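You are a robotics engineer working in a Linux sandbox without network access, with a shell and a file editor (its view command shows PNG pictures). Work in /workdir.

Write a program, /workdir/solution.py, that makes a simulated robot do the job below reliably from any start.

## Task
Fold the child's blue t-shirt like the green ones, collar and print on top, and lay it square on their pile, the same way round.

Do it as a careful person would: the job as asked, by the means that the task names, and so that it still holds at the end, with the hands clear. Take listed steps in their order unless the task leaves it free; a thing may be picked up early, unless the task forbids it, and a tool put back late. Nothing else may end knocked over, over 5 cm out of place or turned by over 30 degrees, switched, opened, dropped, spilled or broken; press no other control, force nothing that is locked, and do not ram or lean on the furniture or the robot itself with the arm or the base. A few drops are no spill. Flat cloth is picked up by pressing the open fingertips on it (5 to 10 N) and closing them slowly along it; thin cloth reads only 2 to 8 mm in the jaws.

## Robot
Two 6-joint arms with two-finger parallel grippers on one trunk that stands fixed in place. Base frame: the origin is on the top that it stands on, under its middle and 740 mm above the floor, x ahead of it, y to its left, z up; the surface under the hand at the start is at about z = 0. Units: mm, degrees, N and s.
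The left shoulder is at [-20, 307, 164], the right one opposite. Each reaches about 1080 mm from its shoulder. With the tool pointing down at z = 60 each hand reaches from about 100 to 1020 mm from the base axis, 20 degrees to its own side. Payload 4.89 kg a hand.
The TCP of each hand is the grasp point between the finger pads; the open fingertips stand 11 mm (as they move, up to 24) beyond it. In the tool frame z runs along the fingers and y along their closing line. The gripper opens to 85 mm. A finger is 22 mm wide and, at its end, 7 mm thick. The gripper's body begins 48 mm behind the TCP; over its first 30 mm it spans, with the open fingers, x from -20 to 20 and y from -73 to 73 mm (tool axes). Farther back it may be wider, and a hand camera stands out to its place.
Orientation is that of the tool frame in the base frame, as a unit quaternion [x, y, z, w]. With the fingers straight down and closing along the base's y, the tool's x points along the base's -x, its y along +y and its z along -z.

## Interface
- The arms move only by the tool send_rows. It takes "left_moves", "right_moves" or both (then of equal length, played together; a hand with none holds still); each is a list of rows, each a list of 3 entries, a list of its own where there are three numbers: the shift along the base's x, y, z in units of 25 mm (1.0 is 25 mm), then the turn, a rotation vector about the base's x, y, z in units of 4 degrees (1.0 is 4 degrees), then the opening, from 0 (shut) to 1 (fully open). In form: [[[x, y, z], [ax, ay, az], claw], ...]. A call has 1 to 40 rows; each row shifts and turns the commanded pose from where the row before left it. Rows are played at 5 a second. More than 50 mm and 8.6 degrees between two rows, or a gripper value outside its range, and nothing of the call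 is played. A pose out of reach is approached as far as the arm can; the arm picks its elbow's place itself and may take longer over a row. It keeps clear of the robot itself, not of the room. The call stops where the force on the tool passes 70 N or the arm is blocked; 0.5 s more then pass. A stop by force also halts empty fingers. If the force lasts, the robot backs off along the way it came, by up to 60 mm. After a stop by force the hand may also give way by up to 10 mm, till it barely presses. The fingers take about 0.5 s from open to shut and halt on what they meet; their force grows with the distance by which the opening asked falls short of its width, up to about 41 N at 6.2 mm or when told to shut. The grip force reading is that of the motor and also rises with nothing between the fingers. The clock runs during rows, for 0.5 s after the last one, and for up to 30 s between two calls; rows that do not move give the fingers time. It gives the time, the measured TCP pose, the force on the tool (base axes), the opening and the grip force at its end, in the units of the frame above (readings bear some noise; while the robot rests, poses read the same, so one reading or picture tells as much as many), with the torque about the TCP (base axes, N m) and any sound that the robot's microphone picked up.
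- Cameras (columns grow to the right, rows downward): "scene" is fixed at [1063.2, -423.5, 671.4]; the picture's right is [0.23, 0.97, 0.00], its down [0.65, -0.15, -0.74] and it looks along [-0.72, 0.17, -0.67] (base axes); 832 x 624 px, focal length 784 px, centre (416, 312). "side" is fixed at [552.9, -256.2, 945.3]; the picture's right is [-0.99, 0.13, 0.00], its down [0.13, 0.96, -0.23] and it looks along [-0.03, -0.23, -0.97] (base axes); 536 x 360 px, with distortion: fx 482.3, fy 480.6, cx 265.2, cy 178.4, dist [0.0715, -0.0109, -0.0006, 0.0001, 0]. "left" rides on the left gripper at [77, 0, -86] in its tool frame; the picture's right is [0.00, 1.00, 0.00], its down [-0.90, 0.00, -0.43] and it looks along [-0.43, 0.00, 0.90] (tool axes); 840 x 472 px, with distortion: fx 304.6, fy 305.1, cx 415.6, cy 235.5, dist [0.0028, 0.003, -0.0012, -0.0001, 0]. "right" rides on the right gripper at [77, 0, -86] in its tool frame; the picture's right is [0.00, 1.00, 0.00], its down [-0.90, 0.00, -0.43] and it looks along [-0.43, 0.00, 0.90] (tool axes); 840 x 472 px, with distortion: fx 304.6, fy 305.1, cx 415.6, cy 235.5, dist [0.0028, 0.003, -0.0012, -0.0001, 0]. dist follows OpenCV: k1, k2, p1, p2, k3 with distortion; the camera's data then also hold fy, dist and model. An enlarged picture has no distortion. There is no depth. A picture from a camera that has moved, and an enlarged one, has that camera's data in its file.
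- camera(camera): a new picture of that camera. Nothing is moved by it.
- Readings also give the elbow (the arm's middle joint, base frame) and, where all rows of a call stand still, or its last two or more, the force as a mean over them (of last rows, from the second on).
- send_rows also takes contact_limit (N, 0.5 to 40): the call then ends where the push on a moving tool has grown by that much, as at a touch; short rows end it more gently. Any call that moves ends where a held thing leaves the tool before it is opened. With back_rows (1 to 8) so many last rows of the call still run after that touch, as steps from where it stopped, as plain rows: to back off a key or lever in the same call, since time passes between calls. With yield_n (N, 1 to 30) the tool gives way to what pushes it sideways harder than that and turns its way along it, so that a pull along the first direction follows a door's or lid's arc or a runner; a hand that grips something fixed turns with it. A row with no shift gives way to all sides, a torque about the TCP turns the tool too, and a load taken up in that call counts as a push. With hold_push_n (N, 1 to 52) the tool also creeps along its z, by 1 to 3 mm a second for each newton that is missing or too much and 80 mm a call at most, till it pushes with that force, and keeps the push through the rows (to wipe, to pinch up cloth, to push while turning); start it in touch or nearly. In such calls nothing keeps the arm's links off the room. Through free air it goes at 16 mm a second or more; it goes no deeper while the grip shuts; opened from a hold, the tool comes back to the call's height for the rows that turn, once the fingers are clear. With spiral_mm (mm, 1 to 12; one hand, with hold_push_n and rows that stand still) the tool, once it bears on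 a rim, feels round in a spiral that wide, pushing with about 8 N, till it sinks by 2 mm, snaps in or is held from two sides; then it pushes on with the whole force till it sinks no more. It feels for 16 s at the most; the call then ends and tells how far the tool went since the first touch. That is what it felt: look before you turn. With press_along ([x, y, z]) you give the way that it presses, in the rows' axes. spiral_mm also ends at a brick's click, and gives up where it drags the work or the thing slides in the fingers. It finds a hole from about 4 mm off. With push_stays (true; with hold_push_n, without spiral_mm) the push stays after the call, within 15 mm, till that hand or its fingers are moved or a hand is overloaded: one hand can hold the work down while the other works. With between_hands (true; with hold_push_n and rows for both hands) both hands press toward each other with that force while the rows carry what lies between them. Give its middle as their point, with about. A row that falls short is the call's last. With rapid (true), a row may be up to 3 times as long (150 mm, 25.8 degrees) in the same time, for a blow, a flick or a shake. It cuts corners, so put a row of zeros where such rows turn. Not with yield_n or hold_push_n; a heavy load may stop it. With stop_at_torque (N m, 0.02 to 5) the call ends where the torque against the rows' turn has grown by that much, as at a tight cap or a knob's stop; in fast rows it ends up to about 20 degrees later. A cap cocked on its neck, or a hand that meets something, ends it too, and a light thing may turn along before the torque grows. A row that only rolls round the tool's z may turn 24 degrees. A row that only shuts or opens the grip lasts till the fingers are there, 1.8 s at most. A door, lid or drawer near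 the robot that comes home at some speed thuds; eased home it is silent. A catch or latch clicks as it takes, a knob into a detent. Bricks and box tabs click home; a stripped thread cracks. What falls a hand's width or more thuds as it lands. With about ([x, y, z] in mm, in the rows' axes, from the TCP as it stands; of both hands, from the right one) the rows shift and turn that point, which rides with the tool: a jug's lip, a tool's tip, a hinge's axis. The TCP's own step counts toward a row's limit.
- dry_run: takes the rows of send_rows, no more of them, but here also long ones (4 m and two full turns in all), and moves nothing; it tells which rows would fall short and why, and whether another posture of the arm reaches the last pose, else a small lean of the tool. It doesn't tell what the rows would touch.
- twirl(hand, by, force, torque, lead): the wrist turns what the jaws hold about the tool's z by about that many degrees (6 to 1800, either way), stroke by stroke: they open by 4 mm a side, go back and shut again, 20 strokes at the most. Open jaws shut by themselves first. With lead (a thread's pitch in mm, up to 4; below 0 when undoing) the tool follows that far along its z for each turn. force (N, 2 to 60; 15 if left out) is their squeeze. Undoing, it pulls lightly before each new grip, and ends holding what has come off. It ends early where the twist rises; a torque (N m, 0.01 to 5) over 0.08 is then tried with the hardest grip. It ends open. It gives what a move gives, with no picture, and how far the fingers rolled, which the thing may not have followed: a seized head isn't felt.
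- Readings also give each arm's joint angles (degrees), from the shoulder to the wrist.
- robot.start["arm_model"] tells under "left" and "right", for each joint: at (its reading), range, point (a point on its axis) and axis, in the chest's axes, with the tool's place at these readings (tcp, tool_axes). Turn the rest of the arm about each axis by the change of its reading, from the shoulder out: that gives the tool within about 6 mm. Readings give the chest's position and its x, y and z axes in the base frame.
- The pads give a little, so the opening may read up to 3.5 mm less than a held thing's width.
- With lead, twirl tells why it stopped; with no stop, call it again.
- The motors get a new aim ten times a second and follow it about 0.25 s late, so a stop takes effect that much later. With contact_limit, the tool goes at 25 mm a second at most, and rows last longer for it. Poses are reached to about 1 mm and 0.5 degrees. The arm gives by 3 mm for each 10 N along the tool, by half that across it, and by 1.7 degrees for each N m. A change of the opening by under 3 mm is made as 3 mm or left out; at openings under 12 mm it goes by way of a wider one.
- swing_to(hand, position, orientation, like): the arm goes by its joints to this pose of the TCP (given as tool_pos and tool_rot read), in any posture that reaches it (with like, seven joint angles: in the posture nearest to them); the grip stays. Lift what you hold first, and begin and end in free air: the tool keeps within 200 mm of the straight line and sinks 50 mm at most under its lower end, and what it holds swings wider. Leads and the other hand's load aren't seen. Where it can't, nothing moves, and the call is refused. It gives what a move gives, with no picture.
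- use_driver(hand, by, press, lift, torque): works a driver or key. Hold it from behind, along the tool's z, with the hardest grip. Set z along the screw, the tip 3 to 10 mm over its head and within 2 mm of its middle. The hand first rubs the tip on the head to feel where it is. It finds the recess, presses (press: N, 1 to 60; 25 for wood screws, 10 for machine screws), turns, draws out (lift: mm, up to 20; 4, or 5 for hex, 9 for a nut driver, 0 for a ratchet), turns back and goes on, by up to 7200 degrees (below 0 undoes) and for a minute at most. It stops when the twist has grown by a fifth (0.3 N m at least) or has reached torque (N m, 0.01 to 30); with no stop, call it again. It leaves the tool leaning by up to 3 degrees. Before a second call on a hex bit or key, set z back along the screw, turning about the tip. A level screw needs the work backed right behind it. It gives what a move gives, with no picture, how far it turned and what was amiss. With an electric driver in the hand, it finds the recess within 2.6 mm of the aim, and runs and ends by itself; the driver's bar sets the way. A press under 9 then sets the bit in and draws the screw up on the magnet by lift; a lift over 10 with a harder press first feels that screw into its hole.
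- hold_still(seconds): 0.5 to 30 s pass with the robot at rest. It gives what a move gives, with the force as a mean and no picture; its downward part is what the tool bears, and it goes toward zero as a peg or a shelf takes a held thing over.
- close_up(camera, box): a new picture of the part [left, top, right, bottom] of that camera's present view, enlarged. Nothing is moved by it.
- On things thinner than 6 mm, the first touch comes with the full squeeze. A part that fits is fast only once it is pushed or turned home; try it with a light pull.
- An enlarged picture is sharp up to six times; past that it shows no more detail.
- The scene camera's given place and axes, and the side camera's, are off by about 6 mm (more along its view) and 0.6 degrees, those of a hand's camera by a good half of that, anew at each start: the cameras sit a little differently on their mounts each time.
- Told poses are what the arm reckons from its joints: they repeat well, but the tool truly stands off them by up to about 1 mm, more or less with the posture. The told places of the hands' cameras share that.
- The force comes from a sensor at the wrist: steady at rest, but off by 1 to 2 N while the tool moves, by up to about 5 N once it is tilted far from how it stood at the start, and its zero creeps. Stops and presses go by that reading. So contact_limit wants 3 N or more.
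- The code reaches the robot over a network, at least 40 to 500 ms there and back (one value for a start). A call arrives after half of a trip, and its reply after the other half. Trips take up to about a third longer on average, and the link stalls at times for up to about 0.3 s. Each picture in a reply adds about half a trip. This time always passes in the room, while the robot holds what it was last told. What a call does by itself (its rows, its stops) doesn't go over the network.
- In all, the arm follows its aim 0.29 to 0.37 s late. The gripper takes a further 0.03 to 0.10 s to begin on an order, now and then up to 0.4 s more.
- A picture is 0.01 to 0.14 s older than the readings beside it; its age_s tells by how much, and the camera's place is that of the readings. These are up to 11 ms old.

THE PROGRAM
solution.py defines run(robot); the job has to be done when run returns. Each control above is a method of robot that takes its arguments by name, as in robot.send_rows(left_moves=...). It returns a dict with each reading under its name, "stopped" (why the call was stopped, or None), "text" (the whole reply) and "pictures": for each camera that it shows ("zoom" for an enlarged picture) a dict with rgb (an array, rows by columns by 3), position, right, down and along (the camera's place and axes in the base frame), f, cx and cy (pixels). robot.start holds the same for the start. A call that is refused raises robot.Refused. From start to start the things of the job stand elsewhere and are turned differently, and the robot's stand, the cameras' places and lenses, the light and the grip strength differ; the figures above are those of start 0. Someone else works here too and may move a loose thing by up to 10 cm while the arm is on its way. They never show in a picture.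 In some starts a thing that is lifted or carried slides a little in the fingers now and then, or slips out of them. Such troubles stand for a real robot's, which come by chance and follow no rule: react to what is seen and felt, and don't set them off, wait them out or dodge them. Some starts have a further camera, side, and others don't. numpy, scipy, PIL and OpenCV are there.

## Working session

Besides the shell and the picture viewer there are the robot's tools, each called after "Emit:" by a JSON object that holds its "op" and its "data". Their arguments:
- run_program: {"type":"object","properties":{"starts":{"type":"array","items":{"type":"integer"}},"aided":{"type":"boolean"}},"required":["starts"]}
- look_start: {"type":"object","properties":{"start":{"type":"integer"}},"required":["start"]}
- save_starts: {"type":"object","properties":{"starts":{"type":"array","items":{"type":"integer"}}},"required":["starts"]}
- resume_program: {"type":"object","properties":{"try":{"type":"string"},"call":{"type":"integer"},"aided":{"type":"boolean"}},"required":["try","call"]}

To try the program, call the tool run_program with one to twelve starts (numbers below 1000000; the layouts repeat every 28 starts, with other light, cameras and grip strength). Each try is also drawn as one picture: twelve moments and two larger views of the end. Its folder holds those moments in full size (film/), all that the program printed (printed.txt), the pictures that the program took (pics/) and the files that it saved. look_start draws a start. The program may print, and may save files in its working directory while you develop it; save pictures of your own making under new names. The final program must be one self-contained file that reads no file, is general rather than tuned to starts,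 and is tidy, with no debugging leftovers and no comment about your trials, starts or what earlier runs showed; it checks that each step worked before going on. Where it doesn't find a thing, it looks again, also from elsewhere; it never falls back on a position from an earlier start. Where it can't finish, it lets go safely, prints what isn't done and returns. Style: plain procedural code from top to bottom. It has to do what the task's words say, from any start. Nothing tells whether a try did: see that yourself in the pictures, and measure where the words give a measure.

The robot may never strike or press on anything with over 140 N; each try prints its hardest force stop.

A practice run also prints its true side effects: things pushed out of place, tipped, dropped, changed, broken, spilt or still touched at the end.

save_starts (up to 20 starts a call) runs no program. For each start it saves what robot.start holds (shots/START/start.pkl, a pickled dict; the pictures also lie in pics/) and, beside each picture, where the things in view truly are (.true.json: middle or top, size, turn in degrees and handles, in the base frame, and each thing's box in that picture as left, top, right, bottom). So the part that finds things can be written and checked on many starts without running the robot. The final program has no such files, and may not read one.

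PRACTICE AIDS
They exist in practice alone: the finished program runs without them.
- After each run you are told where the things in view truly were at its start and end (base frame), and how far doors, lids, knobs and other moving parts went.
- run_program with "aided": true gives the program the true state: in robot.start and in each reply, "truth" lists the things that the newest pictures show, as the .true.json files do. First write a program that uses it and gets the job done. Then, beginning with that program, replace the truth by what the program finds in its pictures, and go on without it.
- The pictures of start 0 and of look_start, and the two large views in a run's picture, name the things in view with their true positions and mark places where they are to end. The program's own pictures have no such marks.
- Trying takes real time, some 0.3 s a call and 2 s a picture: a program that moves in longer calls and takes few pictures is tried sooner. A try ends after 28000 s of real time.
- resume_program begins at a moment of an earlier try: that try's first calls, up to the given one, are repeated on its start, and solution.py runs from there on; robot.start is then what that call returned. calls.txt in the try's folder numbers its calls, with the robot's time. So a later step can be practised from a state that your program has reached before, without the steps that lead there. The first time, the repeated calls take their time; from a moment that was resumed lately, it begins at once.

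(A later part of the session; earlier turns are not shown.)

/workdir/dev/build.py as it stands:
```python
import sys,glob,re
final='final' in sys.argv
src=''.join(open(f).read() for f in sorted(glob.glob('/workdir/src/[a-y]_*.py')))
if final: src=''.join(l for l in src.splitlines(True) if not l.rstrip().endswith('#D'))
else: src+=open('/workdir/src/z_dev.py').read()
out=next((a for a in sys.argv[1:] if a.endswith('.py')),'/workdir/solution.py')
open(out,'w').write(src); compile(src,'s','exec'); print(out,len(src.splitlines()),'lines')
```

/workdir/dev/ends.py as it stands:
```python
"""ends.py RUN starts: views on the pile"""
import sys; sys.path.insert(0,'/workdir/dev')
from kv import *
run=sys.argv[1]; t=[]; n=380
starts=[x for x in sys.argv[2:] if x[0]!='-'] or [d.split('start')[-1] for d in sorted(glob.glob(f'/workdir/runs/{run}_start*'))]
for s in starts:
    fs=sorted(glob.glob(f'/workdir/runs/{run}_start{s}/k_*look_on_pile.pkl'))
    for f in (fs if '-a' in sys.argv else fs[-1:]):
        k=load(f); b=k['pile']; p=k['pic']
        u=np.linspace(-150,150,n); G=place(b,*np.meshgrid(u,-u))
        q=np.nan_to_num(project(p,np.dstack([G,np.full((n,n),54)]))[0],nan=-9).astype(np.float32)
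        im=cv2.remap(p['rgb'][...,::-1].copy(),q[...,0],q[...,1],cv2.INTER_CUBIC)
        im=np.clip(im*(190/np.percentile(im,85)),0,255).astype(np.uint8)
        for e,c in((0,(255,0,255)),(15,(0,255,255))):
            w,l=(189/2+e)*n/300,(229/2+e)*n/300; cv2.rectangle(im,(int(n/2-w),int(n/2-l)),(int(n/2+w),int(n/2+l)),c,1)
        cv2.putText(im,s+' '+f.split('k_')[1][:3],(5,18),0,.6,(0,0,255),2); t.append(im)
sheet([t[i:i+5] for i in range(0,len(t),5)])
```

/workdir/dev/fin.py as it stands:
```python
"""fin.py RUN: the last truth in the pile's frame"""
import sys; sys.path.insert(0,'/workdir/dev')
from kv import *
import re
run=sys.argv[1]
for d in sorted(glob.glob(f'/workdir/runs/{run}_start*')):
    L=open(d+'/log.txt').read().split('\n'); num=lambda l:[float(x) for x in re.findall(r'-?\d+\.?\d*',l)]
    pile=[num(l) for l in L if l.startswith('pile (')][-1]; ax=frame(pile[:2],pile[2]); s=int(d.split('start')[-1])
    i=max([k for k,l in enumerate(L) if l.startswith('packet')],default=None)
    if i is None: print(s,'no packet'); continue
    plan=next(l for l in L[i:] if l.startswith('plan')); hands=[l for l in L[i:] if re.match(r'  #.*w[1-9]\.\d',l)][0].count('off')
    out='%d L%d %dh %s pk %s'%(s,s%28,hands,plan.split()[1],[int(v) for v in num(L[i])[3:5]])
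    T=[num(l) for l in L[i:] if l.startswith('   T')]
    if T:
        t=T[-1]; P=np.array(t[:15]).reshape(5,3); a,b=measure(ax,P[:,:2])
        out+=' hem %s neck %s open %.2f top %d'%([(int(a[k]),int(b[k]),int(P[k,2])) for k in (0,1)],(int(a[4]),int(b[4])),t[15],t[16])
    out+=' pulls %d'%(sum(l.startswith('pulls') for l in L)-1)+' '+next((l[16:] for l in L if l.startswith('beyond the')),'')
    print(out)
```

```bash
cd /workdir; cat src/e_steps.py src/z_dev.py
```

```text
# ---------------------------------------------------------------- the steps of the job

# The way of a hanging cloth's top edge as it is laid down: onward from its bottom edge and up, in lengths of the cloth.
LAYING = np.array([(-0.08, 1.15), (-0.08, 0.95), (0.02, 0.92), (0.14, 0.87), (0.26, 0.79), (0.38, 0.69),
                   (0.5, 0.58), (0.62, 0.46), (0.74, 0.34), (0.86, 0.22), (0.94, 0.14), (1, 0.09)])


def sleeve_plan(sleeves, site, tries):
    """Lift the shirt by its sleeves and lay it down hem first, face down."""
    tips = np.array([tip for tip, _ in sleeves])
    turn = wrap(site.angle - 90 - angle_of(tips[1] - tips[0]))
    laid = frame(place(site, 0, site.lead), site.angle)
    halfway = frame((tips.mean(0) + place(laid, 0, -75)) / 2, site.angle - turn / 2)
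    jobs = []
    for side, (tip, inward) in zip((-1, 1), sleeves):
        turns = (0, -30, 30, -60, 60, 90)
        spot, _ = on_one_level([(tip + (depth + 4 * tries) * toward(inward), inward + turn)
                                for depth in (17, 23, 29) for turn in turns], 44)
        twist = wrap(site.angle + 90 * side - inward - turn) + turn
        raised = max(PILE_HEIGHT * site.draped, ground(place(laid, side * 220, np.arange(100, 250, 20)), 40).max())
        way = [(spot, 130, UPRIGHT, 0), (place(halfway, side * 135, 0), 290, UPRIGHT, twist / 2),
               (place(laid, side * 170, -75), 365, UPRIGHT, twist)]
        way += [(place(laid, side * 214, along), z, UPRIGHT, twist)
                for along, z in ((-75, 365), (-60, 276), (-5, 191 + raised / 2), (155, 36 + raised), (235, 12 + raised))]
        jobs.append(grip(spot, inward, 44, 10, way, turns))
    return plan_grips(*jobs)


def hem_plan(hem, site, crease, tries):
    """Lift the hem till the shirt's top tips over its crease, then draw the shirt out flat.

    With no crease given, the whole shirt is lifted and laid down anew, collar first.
    """
    start = measure(site, hem.origin)[1]
    if crease is None:
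        raised = PILE_HEIGHT * site.draped
        course = [(start + 120, 280), (290, 440 + raised), (385, 440 + raised), (375, 395 + raised),
                  (305, 312 + 0.7 * raised), (75, 70), (35, 35), (10, 8)]
    else:
        raised, length = under_cloth(place(site, 0, crease)), crease - start
        course = [(crease - back * length, up * length + share * raised)
                  for back, up, share in ((0.6, 0.77, 0.5), (0.32, 0.95, 0.8), (0.21, 1.07, 0.8), (0.57, 0.85, 0.5))]
        course += [(start - 30, 120), (75, 70), (35, 35), (10, 8)]
    jobs = []
    for side in (-1, 1):
        spot = place(hem, side * (hem.width / 2 - 19), 11 + 4 * tries)
        way = [(spot, 60, UPRIGHT, 0)]
        for step, (along, z) in enumerate(course[:2] + course[1:]):
            point = place(site, side * (hem.width / 2 - (22 if step < 2 else 4)), along)
            way.append((point, z + (z < 100) * ground(point, 25), UPRIGHT, wrap(site.angle - hem.angle)))
        jobs.append(grip(spot, hem.angle, 28 + 5 * tries, 4, way))
    return plan_grips(*jobs)


def choose_site(sleeves, tries):
    """The best site to which the arms can bring these sleeves, with the plan for that."""
    sites = sorted(map(site_for, (-75, -60, -15, 0, 15, 60, 75)), key=lambda site: -site.merit)
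    choices, refused = [], []
    while (sites or choices) and len(refused) < 5:
        while sites and sites[0].merit + 15 > max((merit for merit, _, _ in choices), default=-np.inf):
            plan, merit = sleeve_plan(sleeves, sites[0], tries)
            choices.append((sites[0].merit + merit, sites.pop(0), plan))
        choices.sort(key=lambda choice: -choice[0])
        _, site, plan = choices.pop(0)
        if within_reach(plan):
            return site, plan
        refused.append((site, plan))
    return refused[0]


def open_out(seen, site):
    """Open the shirt out by its sleeves. Gives the site on which it was laid."""
    for tries in range(4):
        sleeves = site and sleeves_of_spread(seen, site) or sleeves_of_heap(seen)
        if not sleeves:
            raise Unfinished("the shirt's sleeves are not to be found")
        chosen, plan = choose_site(sleeves, tries)
        note("site", chosen.origin, chosen.angle, chosen.merit, chosen.draped, chosen.lead)  #D
        if pinch(plan, seen):
            now.draped = chosen.draped
            lay_out(plan)
            return chosen
        seen = look_at_shirt(seen.points.mean(0), 12)
    raise Unfinished("the shirt's sleeves could not be picked up")


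def spread_shirt(near):
    """Get the shirt to lie flat on its face. Gives its site and the last look at it."""
    site, seen = None, look_at_shirt(near, 12)
    for _ in range(3):
        site, laid, misses = open_out(seen, site), 0, 0
        while True:
            seen = look_at_shirt(place(site, 0, 230 if laid else 290), 5)
            if laid and lies_flat(seen, site):
                return site, seen
            hem = hem_of(seen, site)
            if hem is None or laid == 3 or misses == 4:
                break
            crease = np.percentile(measure(site, seen.points)[1], 99)
            plan, _ = hem_plan(hem, site, None if laid else crease, misses)
            if pinch(plan, seen):
                lay_out(plan)
                laid, misses = laid + 1, 0
            else:
                misses += 1
    raise Unfinished("the shirt could not be spread flat")


def flap_grip(body, side, points, half_width, tries):
    """Take the flap by the outermost of these points and lay it over the fold line."""
    outward, opening = side * body.across, 28 + 5 * tries
    points = points[outside(now.table, points) < 0]
    points = points[points @ outward > (points @ outward).max() - 20]
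    choices = []
    for turn, slant in itertools.product((0, 90), (0, -25, 25)):
        direction = toward(angle_of(outward) + slant)
        choices.append((farthest(points, direction) - (10 + 4 * tries) * direction, angle_of(outward) + turn))
    spot, closing = on_one_level(choices, opening)
    across, along = measure(body, spot)
    line = place(body, side * half_width, along)
    low, high = under_cloth(spot), under_cloth(line)
    radius = np.hypot(side * across - half_width, high - low) - 4
    end = line - (radius - 10) * outward
    landing = max(under_cloth(end), ground(end, 25)) + 16
    way = [(line + (spot - line) * np.cos(arc) if arc < np.pi / 2 else line + (line - end) * np.cos(arc),
            0.85 * radius * np.sin(arc) + np.interp(arc, [0, np.pi / 2, np.pi], [low + 4, high + 7, landing]),
            40 * arc / np.pi * outward, 0) for arc in np.radians([35, 70, 105, 140, 180])]
    return grip(spot, closing, opening, 4, way, turns=(0, -25, 25))


def fold_side(body, seen, side):
    """Fold in all that lies beyond the fold line on one side. Gives the body's axes and the last look.

    The line runs inward toward the hem, so that the hem will lie hidden under the shoulders.
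    """
    for tries in range(5):
        across, along = measure(body, seen.points)
        jobs = []
        for zone, half_width in ((np.abs(along - 28) < 5, now.pile.width / 2 - 15),
                                 (along > 235, now.pile.width / 2 + 3 - 9 * now.draped)):
            beyond = (side * across[zone]).max() - half_width if zone.any() else 0
            note("beyond", side, beyond)  #D
            if beyond > 22 + 4 * now.draped:
                jobs.append(flap_grip(body, side, seen.points[zone], half_width, tries))
        if not jobs:
            return body, seen
        plan, _ = plan_grips(*jobs)
        if not within_reach(plan):
            plan, _ = plan_grips(jobs[0])
        if pinch(plan, seen):
            finish_fold(plan, carry(plan, pace=25))
        before, seen = seen, look_at_shirt(place(body, 0, 230), 7)
        body = follow(body, before, seen, -side)
        note("body", body.origin, body.angle)  #D
    raise Unfinished("a side of the shirt could not be folded in")


def half_plan(points, body, draw, tries):
    """Lay the hem on the shoulders, so that the shirt gets the pile's length.

    To draw the shirt off the pile on the way, the hem is first lifted straight up.
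    """
    line = body.length - now.pile.length - 7 - 10 * now.draped
    across, along = measure(body, points)
    lower = np.percentile(across[along < 60], [1, 99])
    shift = shoulders_of(points, body)[0] - lower.mean()
    jobs = []
    for side, edge in zip((-1, 1), lower):
        offset, opening = edge - side * 20, 32 + 5 * tries
        start = edge_at(points, body, offset, -1) + 15 + 4 * tries
        spot, closing = on_one_level([(place(body, offset, start + deeper), body.angle + turn)
                                      for deeper, turn in ((0, 0), (0, 90), (10, 90), (20, 90))], opening)
        start = measure(body, spot)[1]
        end = place(body, offset + shift, 2 * line - start)
        landing = ground(end - draw * body.along, 70 if draw else 25) + 20
        way = [(spot + (end - spot) * (1 - np.cos(arc)) / 2 - draw * body.along,
                0.8 * (line - start) * np.sin(arc) + np.interp(arc, [0, np.pi], [6, landing]),
                -35 * arc / np.pi * body.along, 0) for arc in np.radians(np.arange(15, 181, 15))]
        if draw:
            way = [(spot + 10 * body.along, z, UPRIGHT, 0) for z in (60, 125, 190, 250, 205)] + way[5:]
        jobs.append(grip(spot, closing, opening, 5, way))
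    return plan_grips(*jobs, fittings=5)


def draw_off_pile(plan, body, aim):
    """Lift the hem till the shoulders have slid back to about the aim, and lay it where they then are."""
    top = np.argmax(plan["left"][:, 2]) + 1
    kept = carry(plan, 1, top, 25)
    for lifts in range(5):
        if not kept:
            return False
        points = glance(BLUE, 8 + under_cloth(GRID)).points
        error = shoulders_of(points[np.abs(measure(body, points)[0]) < 150], body) - aim
        note("drawn", error)  #D
        if error[1] < 55 or lifts == 4:
            break
        kept = move({hand: [changed(now.pose[hand], (0, 0, 25))] for hand in HANDS}, pace=12)
    for way in plan.values():
        way[top:, :2] += np.outer(np.linspace(0, 1, len(way) - top), place(body, *error.clip(-70, 140)) - body.origin)
        way[top:, 2] = np.maximum(way[top:, 2], ground(way[top:, :2], 25) + 20)
    return carry(plan, top, pace=35)


def fold_in_half(axes, seen):
    """Fold the strip across. Gives the last look."""
    for tries in range(4):
        body = body_of(seen, axes)
        note("strip", body.origin, body.angle, body.length)  #D
        if body.length < 300:
            return seen
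        draw = 170 * now.draped
        plan, _ = half_plan(seen.points, body, draw, tries)
        if pinch(plan, seen):
            aim = shoulders_of(seen.points, body) - [0, draw]
            finish_fold(plan, draw_off_pile(plan, body, aim) if draw else carry(plan, pace=35))
        seen = look_at_shirt(place(axes, 0, 300 - draw), 15)
    raise Unfinished("the shirt could not be folded in half")


def packet_of(seen, collar_angle):
    """Axes in the middle of the folded shirt's fold, pointing to its collar, with its width and length."""
    box = rectangle(seen.points, collar_angle)
    across, along = measure(box, seen.points)
    left, right = np.percentile(across[np.abs(along - along.min() - 40) < 20], [0.5, 99.5])
    ends = [place(box, u, edge_at(seen.points, box, u, -1)) for u in (left + 25, right - 25)]
    packet = frame(np.mean(ends, 0), angle_of(ends[1] - ends[0]) + 90)
    packet.width, packet.length = right - left, box.length
    note("packet", packet.origin, packet.angle, packet.width, packet.length, box.angle, box.width, area(seen.mask))  #D
    return packet


def turnover_plan(packet, offsets, tries, laying):
    """Lift the folded shirt by its fold, at these places across it, and lay it on the pile with its other side up.

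    It hangs free on the way and is laid down collar first. Fingers that lean onward take up cloth, so they stop short.
    A stage is (axes in the fold's middle, height, backward lean of the fingers, how far the collar trails).
    """
    drop, depth = packet.length - 14, 15 + 2 * tries
    goal = frame(place(now.pile, 0, packet.length / 2 + 5), now.pile.angle + 180)
    turn = wrap(goal.angle - packet.angle)
    stages = [(frame(place(packet, 0, along), packet.angle), z + under_cloth(place(packet, 0, along)), 0, 0)
              for along, z in ((18, 30), (26, 60), (45, 105), (70, 150), (95, 195))]
    for share in np.linspace(0, 1, 16):
        middle = (1 - share) * place(packet, 0, 130) + share * place(goal, 0, LAYING[0, 0] * drop)
        stages.append((frame(middle, packet.angle + share * turn), PILE_HEIGHT + drop + 42, 12 * share, 0))
    stages += [(frame(place(goal, 0, along), packet.angle + turn), PILE_HEIGHT + z, 15 + 35 * along / drop, max(along, 0))
               for along, z in drop * laying]
    edges = np.array([[[np.r_[place(axes, side * packet.width / 2, along), height] for side in (-1, 1)]
                       for along, height in ((0, z), (-trail, PILE_HEIGHT))] for axes, z, _, trail in stages[:1] + stages])
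    jobs = []
    for offset in offsets:
        way = [(place(axes, offset, 0), z, -lean * axes.along, axes.angle - packet.angle) for axes, z, lean, _ in stages]
        jobs.append(grip(place(packet, offset, depth), packet.angle, 2 * depth + 10, 10, way,
                         cloth=(edges[:, 0], edges[:, 1], np.full(2, 8.0))))
    plan, merit = plan_grips(*jobs)
    ahead = np.sin(np.radians([way[:, 4:6] @ goal.along for way in plan.values()]))
    for way, more in zip(plan.values(), ahead - ahead.min(0)):
        way[:, :2] -= np.outer(np.linspace(0, 12, len(way)) * more, goal.along)
    return plan, merit


def follow_pile(plan, first):
    """If the pile is seen to have moved, move the rest of the plan with it."""
    old, new = now.pile, pile_of(glance(GREEN, PILE_TOP))
    note("pile now", new and (new.origin, new.angle, new.width, new.length))  #D
    if new and abs(new.width - old.width) + abs(new.length - old.length) < 25 and np.linalg.norm(new.origin - old.origin) > 15:
        for way in plan.values():
            way[first:, :2] = place(new, *measure(old, way[first:, :2]))
            way[first:, 3] += wrap(new.angle - old.angle)
        now.pile = new


def look_on_pile():
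    return look(BLUE, now.pile.origin, PILE_HEIGHT + 14)


def choose_turnover(packet, tries):
    """The plan in which both hands go as far as they can, and the rest of the laying that is left to one."""
    corners = np.array([-1, 1]) * (packet.width / 2 - 26)
    for together in (12, 10, 8, 7):
        plan, merit = turnover_plan(packet, corners, tries, LAYING[:together])
        if merit > -12 and within_reach(plan):
            return plan, LAYING[together:] - LAYING[together - 1]
    return turnover_plan(packet, [0], tries, LAYING)[0], []


def finish_alone(packet, rest):
    """Let go with the farther hand, and lay the rest with the nearer one."""
    far, near = HANDS if now.pile.origin[1] < 0 else HANDS[::-1]
    release([far])
    move({near: [changed(now.pose[near], np.r_[-along * now.pile.along, z])
                 for along, z in (packet.length - 14) * rest]}, pace=25)
    release([near])


def lay_on_pile(axes, seen):
    """Bring the folded shirt onto the pile. Gives its width."""
    for tries in range(4):
        packet = packet_of(seen, axes.angle)
        plan, rest = choose_turnover(packet, tries)
        note("rest", len(rest))  #D
        if pinch(plan, seen, 2.6 * (tries < 3)):
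            heights = next(iter(plan.values()))[:, 2]
            descent = np.flatnonzero(heights == heights.max())[-1] + 1
            if carry(plan, 1, descent, 25):
                follow_pile(plan, descent)
                if not carry(plan, descent, pace=25):
                    put_down(plan, backward=False)
                if len(rest):
                    finish_alone(packet, rest)
                else:
                    release(plan)
                return packet.width
            finish_fold(plan, False)
        seen = look_at_shirt(seen.points.mean(0), 15)
    raise Unfinished("the folded shirt could not be picked up")


def pulls_to_square(seen, width):
    """For each corner of the shirt on the pile: its edge, the way outward, and the pull that it needs."""
    across, along = measure(now.pile, seen.points)
    middle = (along.max() + along.min()) / 2
    pulls = []
    for side, end in itertools.product((-1, 1), (-1, 1)):
        level = middle + (60 if end > 0 else -80)
        edge = (side * across[np.abs(along - level) < 8]).max(initial=-width)
        outward = side * now.pile.across
        pull = max(width / 2 - edge, 0) * outward + end * max(-end * middle, 0) * now.pile.along
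        pulls.append((place(now.pile, side * edge, level), outward, pull))
    note("pulls", [np.linalg.norm(pull) for _, _, pull in pulls], middle)  #D
    return pulls


def square_up(width):
    """Draw out each corner of the shirt that lies short of the pile's. Gives the last look."""
    seen = look_on_pile()
    for tries in range(5):
        edge, outward, pull = max(pulls_to_square(seen, width), key=lambda entry: np.linalg.norm(entry[2]))
        if not 17 + tries < np.linalg.norm(pull) < 130:
            break
        spot = edge - 10 * outward
        way = [(spot + 0.1 * pull, PILE_HEIGHT + 16, -10 * outward, 0),
               (spot + pull + 2 * outward, PILE_HEIGHT + 16, -40 * outward, 0)]
        plan, _ = plan_grips(grip(spot, angle_of(outward), 28, 12, way, turns=(0, -25, 25, 90)))
        if pinch(plan, seen):
            carry(plan, pace=15)
            release(plan)
        seen = look_on_pile()
    return seen


def check_result(seen):
    across, along = measure(now.pile, seen.points)
    beyond = np.r_[np.array([across.max(), -across.min()]) - now.pile.width / 2,
                   np.array([along.max(), -along.min()]) - now.pile.length / 2]
    note("beyond the pile", beyond, area(seen.mask), len(seen.print))  #D
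    if len(seen.print) < 100 or measure(now.pile, seen.print)[1].mean() > 30:
        raise Unfinished("the shirt does not lie with its print on top as the green ones do")
    if np.abs(beyond).max() > 22:
        raise Unfinished("the shirt does not lie square on the pile")


def find_things():
    """Find the table and the pile. Gives the rough place of the blue shirt."""
    view = survey(0.0)
    now.table = fit_table(view)
    note("table", now.table.origin, now.table.angle, now.table.width, now.table.length)  #D
    found = {}
    for colour in (GREEN, BLUE):
        mask = garment(view, colour)
        found[colour] = GRID[mask].mean(0) if area(mask) > 3000 else np.array([250.0, 0])
    now.pile = look_at_pile(found[GREEN])
    return found[BLUE]


def run(robot):
    robot = logged(robot)  #D
    now.robot, now.reply, now.pile, now.draped = robot, robot.start, None, False
    now.pose = {hand: read_pose(hand, OPEN) for hand in HANDS}
    try:
        site, seen = spread_shirt(find_things())
        body, seen = fold_side(body_of(seen, site), seen, -1)
        body, seen = fold_side(body, seen, 1)
        seen = fold_in_half(body, seen)
        width = lay_on_pile(body, seen)
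        check_result(square_up(min(width + 4, now.pile.width)))
    except (Unfinished, robot.Refused) as reason:
        print("Not done: %s." % reason)
    let_go()


def _f(x):
    if isinstance(x, (list, tuple)): return "(" + " ".join(_f(v) for v in x) + ")"
    if isinstance(x, np.ndarray): return _f(x.tolist())
    if isinstance(x, (float, np.floating)): return "%.0f" % x if abs(x) > 9.5 else "%.1f" % x
    return str(x)
def note(*a):
    with open("log.txt", "a") as f: f.write(" ".join(_f(x) for x in a) + "\n")
COLS = np.array([(0,0,0),(70,70,70),(200,200,200),(220,120,40),(40,160,40),(60,220,255)], np.uint8)
def keep(picture, hand, height, view):
    import pickle, sys
    k = now.__dict__.setdefault("k", 0); now.k += 1
    fr = sys._getframe(2); names = []
    while fr and len(names) < 6: names.append(fr.f_code.co_name); fr = fr.f_back
    tag = names[0] if names[0] in ("survey", "still_there", "felt_pivot") else next((n for n in names if n not in ("view_from", "look", "look_at_shirt")), "x")
    pic = dict(picture); pic["rgb"] = cv2.imencode(".jpg", picture["rgb"], [1, 96])[1]
    pickle.dump(dict(pic=pic, hand=hand, pose=dict(now.pose), pile=now.pile, table=now.table, draped=now.draped, view=cv2.imencode(".png", view)[1],
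                     height=float(np.min(height))), open("k_%03d_%s.pkl" % (k, tag), "wb"))
    note("  pic", k, tag, hand)
class logged:
    def __init__(s, robot): s.r = robot; s.start = robot.start; s.Refused = robot.Refused; s.n = 0
    def send_rows(s, **kw):
        import time; t = time.time(); r = s.r.send_rows(**kw); s.n += 1
        note("  #%d t=%.1f real %.0f" % (s.n, r["time"], time.time() - t), *[(h[0], r[h + "_tool_pos"], "w%.1f" % r[h + "_width"], "F", r[h + "_ft_force"], "off%.0f" % np.linalg.norm(read_pose(h, 0)[:3] - now.pose[h][:3])) for h in HANDS if h + "_moves" in kw], (r["stopped"] or "")[:110])
        return r
    def camera(s, **kw):
        r = s.r.camera(**kw); s.n += 1
        for th in r.get("truth", []):
            if "blue" in th["name"]: note("   T", th["own_corners"] + [th["neck"]], "%.2f" % th["lies_open"], th["top_z"])
        return r
    def __getattr__(s, name): s.n += 1; return getattr(s.r, name)
```

```bash
cd /workdir; python dev/build.py; wc -l solution.py; for s in 1162 1190 1218 1148 1176 1155 1183 1150 1178 1154 1169 1160; do echo -n "$s:$((s%28)) "; done
```

```text
/workdir/solution.py 1322 lines
1322 solution.py
1162:14 1190:14 1218:14 1148:0 1176:0 1155:7 1183:7 1150:2 1178:2 1154:6 1169:21 1160:12 
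```

Emit:
{"op": "run_program", "data": {"starts": [1162,1190,1218,1148,1176,1155,1183,1150,1178,1154,1169,1160], "aided": true}}

```text
start 1162: the program ran to its end; ended at 320 s after 111 calls; force stops 0; side effects: none; picture: runs/033_start1162/film.png
truly, at the start (base frame, mm): blue t-shirt middle [698.0, -389.0, 21.0], its own corners (two of the hem, then the upper outer ends) [[671.0, -421.0, 3.0], [684.0, -442.0, 2.0], [788.0, -425.0, 1.0], [570.0, -439.0, 2.0]], the middle of its top edge [655.0, -365.0, 1.0], 28% lying open; folded green t-shirt middle [415.0, -653.0, 31.0], turned 48.0 degrees; folded green t-shirt middle [403.0, -649.0, 10.0], turned 46.0 degrees
truly, at the end (base frame, mm): blue t-shirt middle [408.0, -655.0, 58.0], its own corners (two of the hem, then the upper outer ends) [[310.0, -642.0, 45.0], [366.0, -567.0, 51.0], [444.0, -621.0, 60.0], [386.0, -671.0, 49.0]], the middle of its top edge [320.0, -581.0, 36.0], 26% lying open; folded green t-shirt middle [415.0, -653.0, 31.0], turned 48.0 degrees; folded green t-shirt middle [403.0, -649.0, 10.0], turned 46.0 degrees

start 1190: the program ran to its end; ended at 290 s after 108 calls; force stops 0; side effects: none; picture: runs/033_start1190/film.png
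truly, at the start (base frame, mm): blue t-shirt middle [698.0, -389.0, 21.0], its own corners (two of the hem, then the upper outer ends) [[671.0, -421.0, 3.0], [684.0, -442.0, 2.0], [788.0, -425.0, 1.0], [570.0, -439.0, 2.0]], the middle of its top edge [655.0, -365.0, 1.0], 28% lying open; folded green t-shirt middle [415.0, -653.0, 31.0], turned 48.0 degrees; folded green t-shirt middle [403.0, -649.0, 10.0], turned 46.0 degrees
truly, at the end (base frame, mm): blue t-shirt middle [426.0, -666.0, 57.0], its own corners (two of the hem, then the upper outer ends) [[317.0, -657.0, 47.0], [396.0, -577.0, 46.0], [377.0, -669.0, 60.0], [433.0, -626.0, 58.0]], the middle of its top edge [333.0, -589.0, 43.0], 28% lying open; folded green t-shirt middle [415.0, -653.0, 31.0], turned 48.0 degrees; folded green t-shirt middle [403.0, -649.0, 10.0], turned 46.0 degrees

start 1218: the program ran to its end; ended at 288 s after 98 calls; force stops 0; side effects: none; picture: runs/033_start1218/film.png
truly, at the start (base frame, mm): blue t-shirt middle [698.0, -389.0, 21.0], its own corners (two of the hem, then the upper outer ends) [[671.0, -421.0, 3.0], [684.0, -442.0, 2.0], [788.0, -425.0, 1.0], [570.0, -439.0, 2.0]], the middle of its top edge [655.0, -365.0, 1.0], 28% lying open; folded green t-shirt middle [415.0, -653.0, 31.0], turned 48.0 degrees; folded green t-shirt middle [403.0, -649.0, 10.0], turned 46.0 degrees
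truly, at the end (base frame, mm): blue t-shirt middle [414.0, -663.0, 56.0], its own corners (two of the hem, then the upper outer ends) [[305.0, -661.0, 62.0], [382.0, -587.0, 52.0], [353.0, -674.0, 60.0], [400.0, -620.0, 58.0]], the middle of its top edge [319.0, -592.0, 43.0], 28% lying open; folded green t-shirt middle [415.0, -653.0, 31.0], turned 48.0 degrees; folded green t-shirt middle [403.0, -649.0, 10.0], turned 46.0 degrees

start 1148: the program ran to its end; ended at 261 s after 97 calls; force stops 0; side effects: none; picture: runs/033_start1148/film.png
truly, at the start (base frame, mm): blue t-shirt middle [636.0, -438.0, 21.0], its own corners (two of the hem, then the upper outer ends) [[596.0, -450.0, 3.0], [595.0, -474.0, 2.0], [690.0, -519.0, 1.0], [502.0, -408.0, 2.0]], the middle of its top edge [614.0, -395.0, 1.0], 28% lying open; folded green t-shirt middle [406.0, -599.0, 31.0], turned 66.0 degrees; folded green t-shirt middle [394.0, -600.0, 10.0], turned 64.0 degrees
truly, at the end (base frame, mm): blue t-shirt middle [405.0, -610.0, 57.0], its own corners (two of the hem, then the upper outer ends) [[309.0, -627.0, 48.0], [342.0, -550.0, 51.0], [339.0, -633.0, 66.0], [385.0, -563.0, 67.0]], the middle of its top edge [293.0, -572.0, 43.0], 28% lying open; folded green t-shirt middle [406.0, -599.0, 31.0], turned 66.0 degrees; folded green t-shirt middle [394.0, -600.0, 10.0], turned 64.0 degrees

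start 1176: the program ran to its end; ended at 260 s after 97 calls; force stops 0; side effects: none; picture: runs/033_start1176/film.png
truly, at the start (base frame, mm): blue t-shirt middle [636.0, -438.0, 21.0], its own corners (two of the hem, then the upper outer ends) [[596.0, -450.0, 3.0], [595.0, -474.0, 2.0], [690.0, -519.0, 1.0], [502.0, -408.0, 2.0]], the middle of its top edge [614.0, -395.0, 1.0], 28% lying open; folded green t-shirt middle [406.0, -599.0, 31.0], turned 66.0 degrees; folded green t-shirt middle [394.0, -600.0, 10.0], turned 64.0 degrees
truly, at the end (base frame, mm): blue t-shirt middle [412.0, -611.0, 55.0], its own corners (two of the hem, then the upper outer ends) [[291.0, -644.0, 49.0], [329.0, -537.0, 51.0], [367.0, -642.0, 57.0], [405.0, -562.0, 50.0]], the middle of its top edge [307.0, -578.0, 43.0], 27% lying open; folded green t-shirt middle [406.0, -599.0, 31.0], turned 66.0 degrees; folded green t-shirt middle [394.0, -600.0, 10.0], turned 64.0 degrees

start 1155: the program ran to its end; ended at 251 s after 94 calls; force stops 0; side effects: none; picture: runs/033_start1155/film.png
truly, at the start (base frame, mm): blue t-shirt middle [674.0, -366.0, 21.0], its own corners (two of the hem, then the upper outer ends) [[648.0, -399.0, 3.0], [661.0, -419.0, 2.0], [764.0, -400.0, 1.0], [547.0, -420.0, 2.0]], the middle of its top edge [630.0, -344.0, 1.0], 29% lying open; folded green t-shirt middle [434.0, -579.0, 31.0], turned 69.0 degrees; folded green t-shirt middle [424.0, -578.0, 10.0], turned 66.0 degrees
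truly, at the end (base frame, mm): blue t-shirt middle [446.0, -594.0, 58.0], its own corners (two of the hem, then the upper outer ends) [[338.0, -611.0, 49.0], [390.0, -526.0, 53.0], [389.0, -612.0, 67.0], [422.0, -557.0, 60.0]], the middle of its top edge [343.0, -554.0, 43.0], 26% lying open; folded green t-shirt middle [434.0, -579.0, 31.0], turned 69.0 degrees; folded green t-shirt middle [424.0, -578.0, 10.0], turned 66.0 degrees

start 1183: the program ran to its end; ended at 265 s after 95 calls; force stops 0; side effects: none; picture: runs/033_start1183/film.png
truly, at the start (base frame, mm): blue t-shirt middle [674.0, -366.0, 21.0], its own corners (two of the hem, then the upper outer ends) [[648.0, -399.0, 3.0], [661.0, -419.0, 2.0], [764.0, -400.0, 1.0], [547.0, -420.0, 2.0]], the middle of its top edge [630.0, -344.0, 1.0], 29% lying open; folded green t-shirt middle [434.0, -579.0, 31.0], turned 69.0 degrees; folded green t-shirt middle [424.0, -578.0, 10.0], turned 66.0 degrees
truly, at the end (base frame, mm): blue t-shirt middle [445.0, -585.0, 57.0], its own corners (two of the hem, then the upper outer ends) [[341.0, -596.0, 46.0], [383.0, -533.0, 52.0], [397.0, -612.0, 69.0], [432.0, -551.0, 65.0]], the middle of its top edge [334.0, -543.0, 43.0], 27% lying open; folded green t-shirt middle [434.0, -579.0, 31.0], turned 69.0 degrees; folded green t-shirt middle [424.0, -579.0, 10.0], turned 66.0 degrees

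start 1150: the program ran to its end; ended at 379 s after 142 calls; force stops 0; side effects: none; picture: runs/033_start1150/film.png
truly, at the start (base frame, mm): blue t-shirt middle [356.0, 7.0, 21.0], its own corners (two of the hem, then the upper outer ends) [[320.0, -14.0, 3.0], [325.0, -37.0, 2.0], [428.0, -57.0, 1.0], [219.0, 4.0, 2.0]], the middle of its top edge [324.0, 44.0, 1.0], 28% lying open
truly, at the end (base frame, mm): blue t-shirt middle [118.0, -204.0, 55.0], its own corners (two of the hem, then the upper outer ends) [[9.0, -240.0, 52.0], [89.0, -138.0, 46.0], [139.0, -132.0, 54.0], [34.0, -230.0, 45.0]], the middle of its top edge [40.0, -107.0, 19.0], 31% lying open

start 1178: the program ran to its end; ended at 521 s after 203 calls; force stops 0; side effects: none; picture: runs/033_start1178/film.png
truly, at the start (base frame, mm): blue t-shirt middle [356.0, 7.0, 21.0], its own corners (two of the hem, then the upper outer ends) [[320.0, -14.0, 3.0], [325.0, -38.0, 2.0], [428.0, -57.0, 1.0], [219.0, 4.0, 2.0]], the middle of its top edge [324.0, 44.0, 1.0], 28% lying open
truly, at the end (base frame, mm): blue t-shirt middle [98.0, -226.0, 55.0], its own corners (two of the hem, then the upper outer ends) [[27.0, -229.0, 44.0], [82.0, -154.0, 45.0], [72.0, -191.0, 53.0], [102.0, -212.0, 48.0]], the middle of its top edge [-37.0, -200.0, 21.0], 29% lying open

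start 1154: the program ran to its end; ended at 267 s after 107 calls; force stops 0; side effects: none; picture: runs/033_start1154/film.png
truly, at the start (base frame, mm): blue t-shirt middle [199.0, 193.0, 21.0], its own corners (two of the hem, then the upper outer ends) [[209.0, 153.0, 3.0], [233.0, 151.0, 2.0], [281.0, 244.0, 1.0], [164.0, 60.0, 2.0]], the middle of its top edge [155.0, 172.0, 1.0], 28% lying open; folded green t-shirt middle [410.0, -18.0, 31.0], turned 127.0 degrees; folded green t-shirt middle [401.0, -22.0, 10.0], turned 124.0 degrees
truly, at the end (base frame, mm): blue t-shirt middle [409.0, -20.0, 56.0], its own corners (two of the hem, then the upper outer ends) [[366.0, -132.0, 57.0], [327.0, 6.0, 43.0], [399.0, -78.0, 56.0], [354.0, -12.0, 62.0]], the middle of its top edge [327.0, -88.0, 44.0], 29% lying open

start 1169: the program ran to its end; ended at 249 s after 112 calls; force stops 0; side effects: none; picture: runs/033_start1169/film.png
truly, at the start (base frame, mm): blue t-shirt middle [231.0, 211.0, 21.0], its own corners (two of the hem, then the upper outer ends) [[260.0, 181.0, 3.0], [282.0, 191.0, 2.0], [278.0, 296.0, 1.0], [266.0, 78.0, 2.0]], the middle of its top edge [203.0, 171.0, 1.0], 28% lying open; folded green t-shirt middle [405.0, 30.0, 31.0], turned 127.0 degrees; folded green t-shirt middle [395.0, 26.0, 10.0], turned 125.0 degrees
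truly, at the end (base frame, mm): blue t-shirt middle [397.0, 27.0, 63.0], its own corners (two of the hem, then the upper outer ends) [[378.0, -65.0, 45.0], [324.0, -7.0, 54.0], [375.0, -17.0, 73.0], [351.0, 19.0, 74.0]], the middle of its top edge [333.0, -43.0, 56.0], 23% lying open

start 1160: the program ran to its end; ended at 309 s after 133 calls; force stops 0; side effects: none; picture: runs/033_start1160/film.png
truly, at the start (base frame, mm): blue t-shirt middle [270.0, 259.0, 21.0], its own corners (two of the hem, then the upper outer ends) [[275.0, 218.0, 3.0], [299.0, 213.0, 2.0], [358.0, 300.0, 1.0], [219.0, 131.0, 2.0]], the middle of its top edge [223.0, 244.0, 1.0], 28% lying open; folded green t-shirt middle [406.0, 36.0, 31.0], turned 119.0 degrees; folded green t-shirt middle [400.0, 29.0, 10.0], turned 116.0 degrees
truly, at the end (base frame, mm): blue t-shirt middle [406.0, 46.0, 56.0], its own corners (two of the hem, then the upper outer ends) [[366.0, -60.0, 47.0], [319.0, 32.0, 46.0], [306.0, 6.0, 45.0], [356.0, 46.0, 57.0]], the middle of its top edge [327.0, -17.0, 45.0], 28% lying open
```

```bash
cd /workdir; export OMP_NUM_THREADS=1 OPENBLAS_NUM_THREADS=1; python dev/fin.py 033; for d in runs/033_*; do echo $d $(cat $d/printed.txt | head -3); done; python dev/ends.py 033
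```

```text
1148 L0 2h -29 pk [180, 215] hem [(-59, 78, 48), (24, 79, 51)] neck (-15, 115) open 0.28 top 86 pulls 0 (-11 16 7.1 -6.2) 38124 887
1150 L2 2h -13 pk [176, 225] hem [(-86, 69, 52), (43, 64, 46)] neck (39, 122) open 0.31 top 80 pulls 1 (14 6.6 11 -11) 41224 989
1154 L6 2h 14 pk [186, 212] hem [(-63, 101, 57), (70, 49, 43)] neck (-4, 106) open 0.29 top 78 pulls 0 (8.4 8.8 9.2 -9.2) 41616 996
1155 L7 2h -5.3 pk [180, 211] hem [(-60, 80, 49), (37, 62, 53)] neck (-5, 96) open 0.26 top 87 pulls 0 (-5.6 14 -10 -0.5) 35444 871
1160 L12 2h 10 pk [160, 214] hem [(-65, 86, 47), (37, 82, 46)] neck (-8, 99) open 0.28 top 79 pulls 2 (19 7.6 5.3 2.7) 36812 990
1162 L14 2h -284 pk [175, 215] hem [(-63, 86, 45), (29, 95, 51)] neck (-11, 120) open 0.26 top 82 pulls 0 (-7.2 5.6 18 -11) 36136 683
1169 L21 2h 5.1 pk [142, 198] hem [(-53, 77, 45), (25, 84, 54)] neck (-8, 99) open 0.23 top 93 pulls 0 (-6.0 1.0 4.5 -14) 31748 1089
1176 L0 2h -13 pk [180, 208] hem [(-88, 88, 49), (24, 97, 51)] neck (-21, 100) open 0.27 top 78 pulls 0 (-8.2 15 4.3 -5.7) 36552 896
1178 L2 2h 8.8 pk [184, 230] hem [(-63, 70, 44), (29, 67, 45)] neck (-75, 139) open 0.29 top 102 pulls 4 (-14 22 12 -15) 33576 273
1183 L7 2h -1.8 pk [175, 214] hem [(-50, 83, 46), (22, 65, 52)] neck (-3, 108) open 0.27 top 86 pulls 0 (-1.8 2.6 -0.2 -1.8) 37376 964
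1190 L14 2h -285 pk [190, 213] hem [(-63, 76, 47), (48, 68, 46)] neck (-1, 108) open 0.28 top 84 pulls 1 (0.7 5.9 4.4 -0.9) 39300 775
1218 L14 2h -292 pk [178, 214] hem [(-77, 75, 62), (29, 69, 52)] neck (-17, 112) open 0.28 top 85 pulls 0 (-4.8 10 9.0 -6.2) 38640 960
runs/033_start1148
runs/033_start1150
runs/033_start1154
runs/033_start1155
runs/033_start1160
runs/033_start1162
runs/033_start1169
runs/033_start1176
runs/033_start1178
runs/033_start1183
runs/033_start1190
runs/033_start1218
```

View /workdir/tmp/m.jpg

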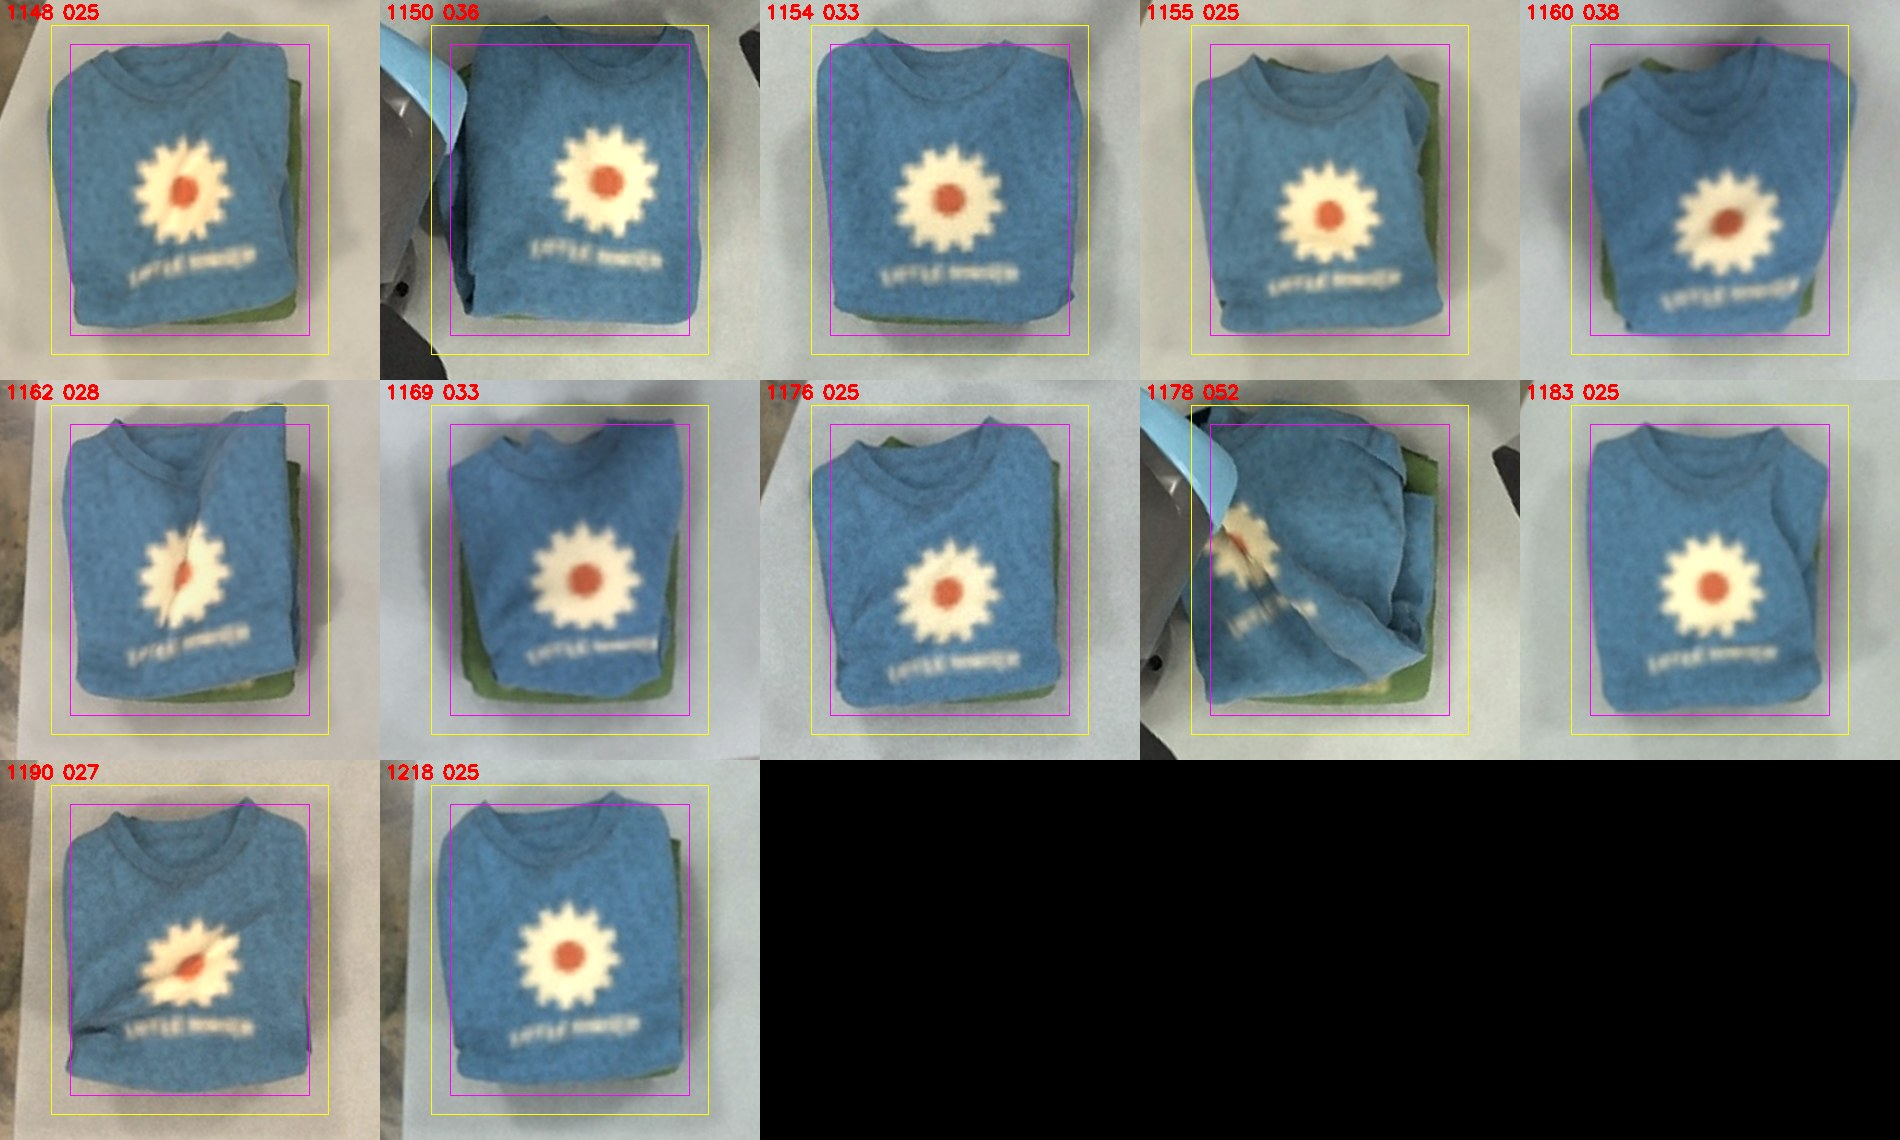

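```bash
cd /workdir; export OMP_NUM_THREADS=1 OPENBLAS_NUM_THREADS=1; cat dev/st.py dev/sf.py; python dev/sf.py 033 1169 1160 1154 1150
```

```text
"""st.py RUN [starts]: strip before the half fold, packet, and end, upright"""
import sys; sys.path.insert(0,'/workdir/dev')
from kv import *
import re
run=sys.argv[1]; n=310; T=[]
starts=[x for x in sys.argv[2:] if x[0]!='-'] or [d.split('start')[-1] for d in sorted(glob.glob(f'/workdir/runs/{run}_start*'))]
def up(f,ax,half,z):
    k=load(f); p=k['pic']; u=np.linspace(-half,half,n); G=place(ax,*np.meshgrid(u,-u)); now.pile=k['pile']; now.draped=k['draped']
    q=np.nan_to_num(project(p,np.dstack([G,z+(under_cloth(G) if z<30 else 0*G[...,0])]))[0],nan=-9).astype(np.float32)
    im=cv2.remap(p['rgb'][...,::-1].copy(),q[...,0],q[...,1],cv2.INTER_CUBIC)
    return np.clip(im*(190/np.percentile(im,85)),0,255).astype(np.uint8)
for s in starts:
    d=f'/workdir/runs/{run}_start{s}'; k=None; t=[]; st=None
    for l in open(d+'/log.txt'):
        if l.startswith('  pic'): k=glob.glob(d+'/k_%03d_*'%int(l.split()[1]))[0]
        v=[float(x) for x in re.findall(r'-?\d+\.?\d*',l)]
        if l.startswith('strip') and not t: a=frame(v[:2],v[2]); t.append(up(k,frame(place(a,0,215),a.angle),235,7))
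        if l.startswith('packet') and len(t)==1: a=frame(v[:2],v[2]); t.append(up(k,frame(place(a,0,112),a.angle),150,15))
        if l.startswith('pulls') and len(t)==2: t.append(up(k,load(k)['pile'],150,54))
    if not t: continue
    cv2.putText(t[0],s,(5,18),0,.6,(0,0,255),2)
    T.append(t+[t[0]*0]*(3-len(t)))
sheet([sum(T[i:i+2],[]) for i in range(0,len(T),2)])
"""sf.py RUN [starts]: spread, first side, second side with the program's axes"""
import sys; sys.path.insert(0,'/workdir/dev')
from kv import *
import re
run=sys.argv[1]; n=315; T=[]; half=260
starts=[x for x in sys.argv[2:] if x[0]!='-'] or [d.split('start')[-1] for d in sorted(glob.glob(f'/workdir/runs/{run}_start*'))]
def up(f,a,z=7):
    ax=frame(place(a,0,215),a.angle)
    k=load(f); p=k['pic']; u=np.linspace(-half,half,n); G=place(ax,*np.meshgrid(u,-u)); now.pile=k['pile']; now.draped=k['draped']
    q=np.nan_to_num(project(p,np.dstack([G,z+under_cloth(G)]))[0],nan=-9).astype(np.float32)
    im=cv2.remap(p['rgb'][...,::-1].copy(),q[...,0],q[...,1],cv2.INTER_CUBIC)
    im=np.clip(im*(190/np.percentile(im,85)),0,255).astype(np.uint8)
    for x in(-90,0,90): c=int(round((n-1)/2*(1+x/half))); im[::3,c]=(0,255,255)
    return im
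for s in starts:
    d=f'/workdir/runs/{run}_start{s}'; k=None; t=[]
    for l in open(d+'/log.txt'):
        if l.startswith('  pic'): k=glob.glob(d+'/k_%03d_*'%int(l.split()[1]))[0]
        v=[float(x) for x in re.findall(r'-?\d+\.?\d*',l)]
        if l.startswith('spread'): t=[up(k,frame(v[:2],v[2]))]
        if l.startswith('body'): t.append(up(k,frame(v[:2],v[2])))
    if not t: continue
    cv2.putText(t[0],s,(5,18),0,.6,(0,0,255),2)
    T.append((t[:2]+t[2:][-1:]+[t[0]*0]*3)[:3])
sheet([sum(T[i:i+2],[]) for i in range(0,len(T),2)])
```

View /workdir/tmp/m.jpg

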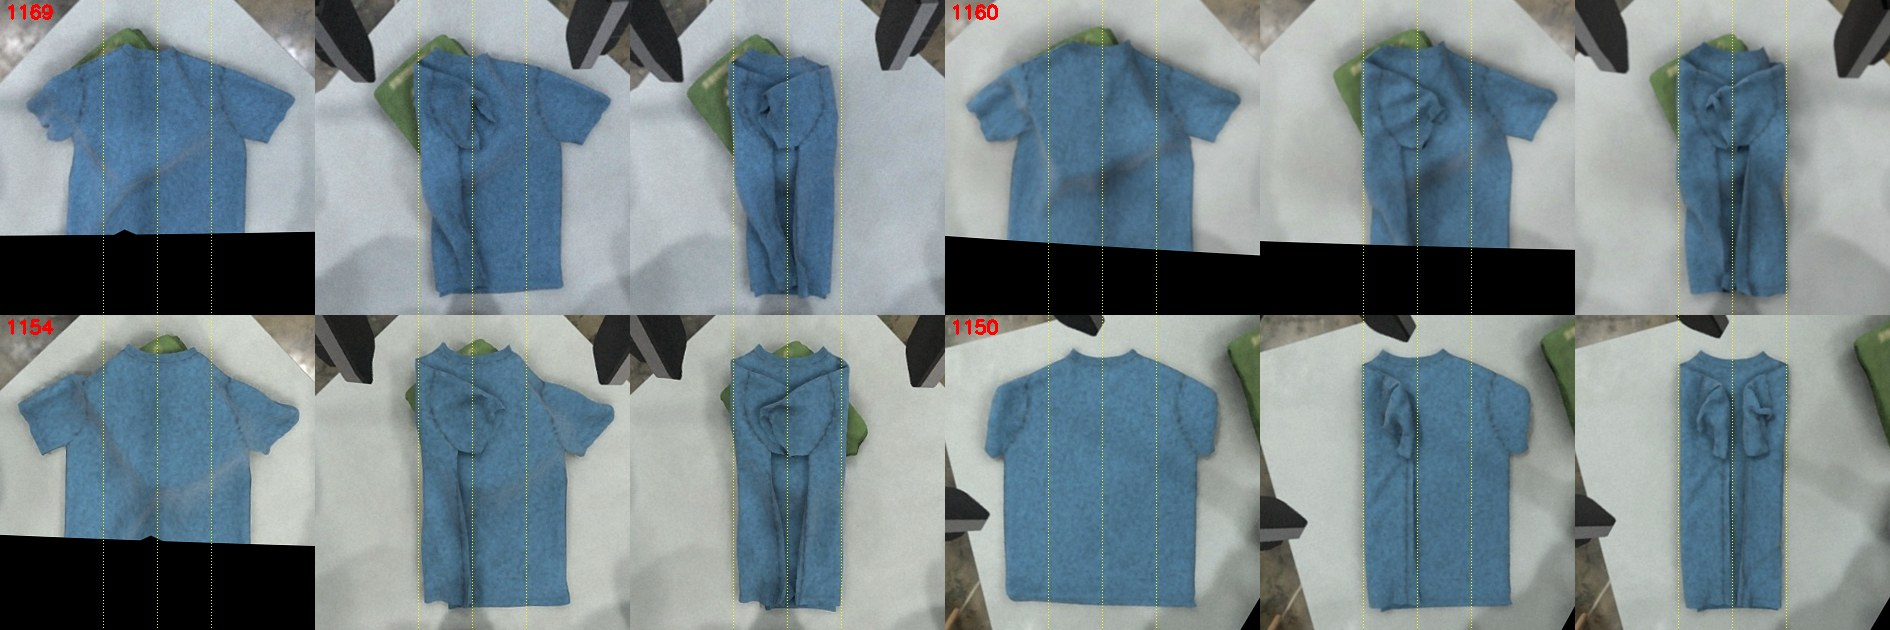

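```bash
cd /workdir; export OMP_NUM_THREADS=1 OPENBLAS_NUM_THREADS=1; python dev/st.py 033 1169 1160 1154 1150 1178 1162 1190 1148
```

```text
(no output)
```

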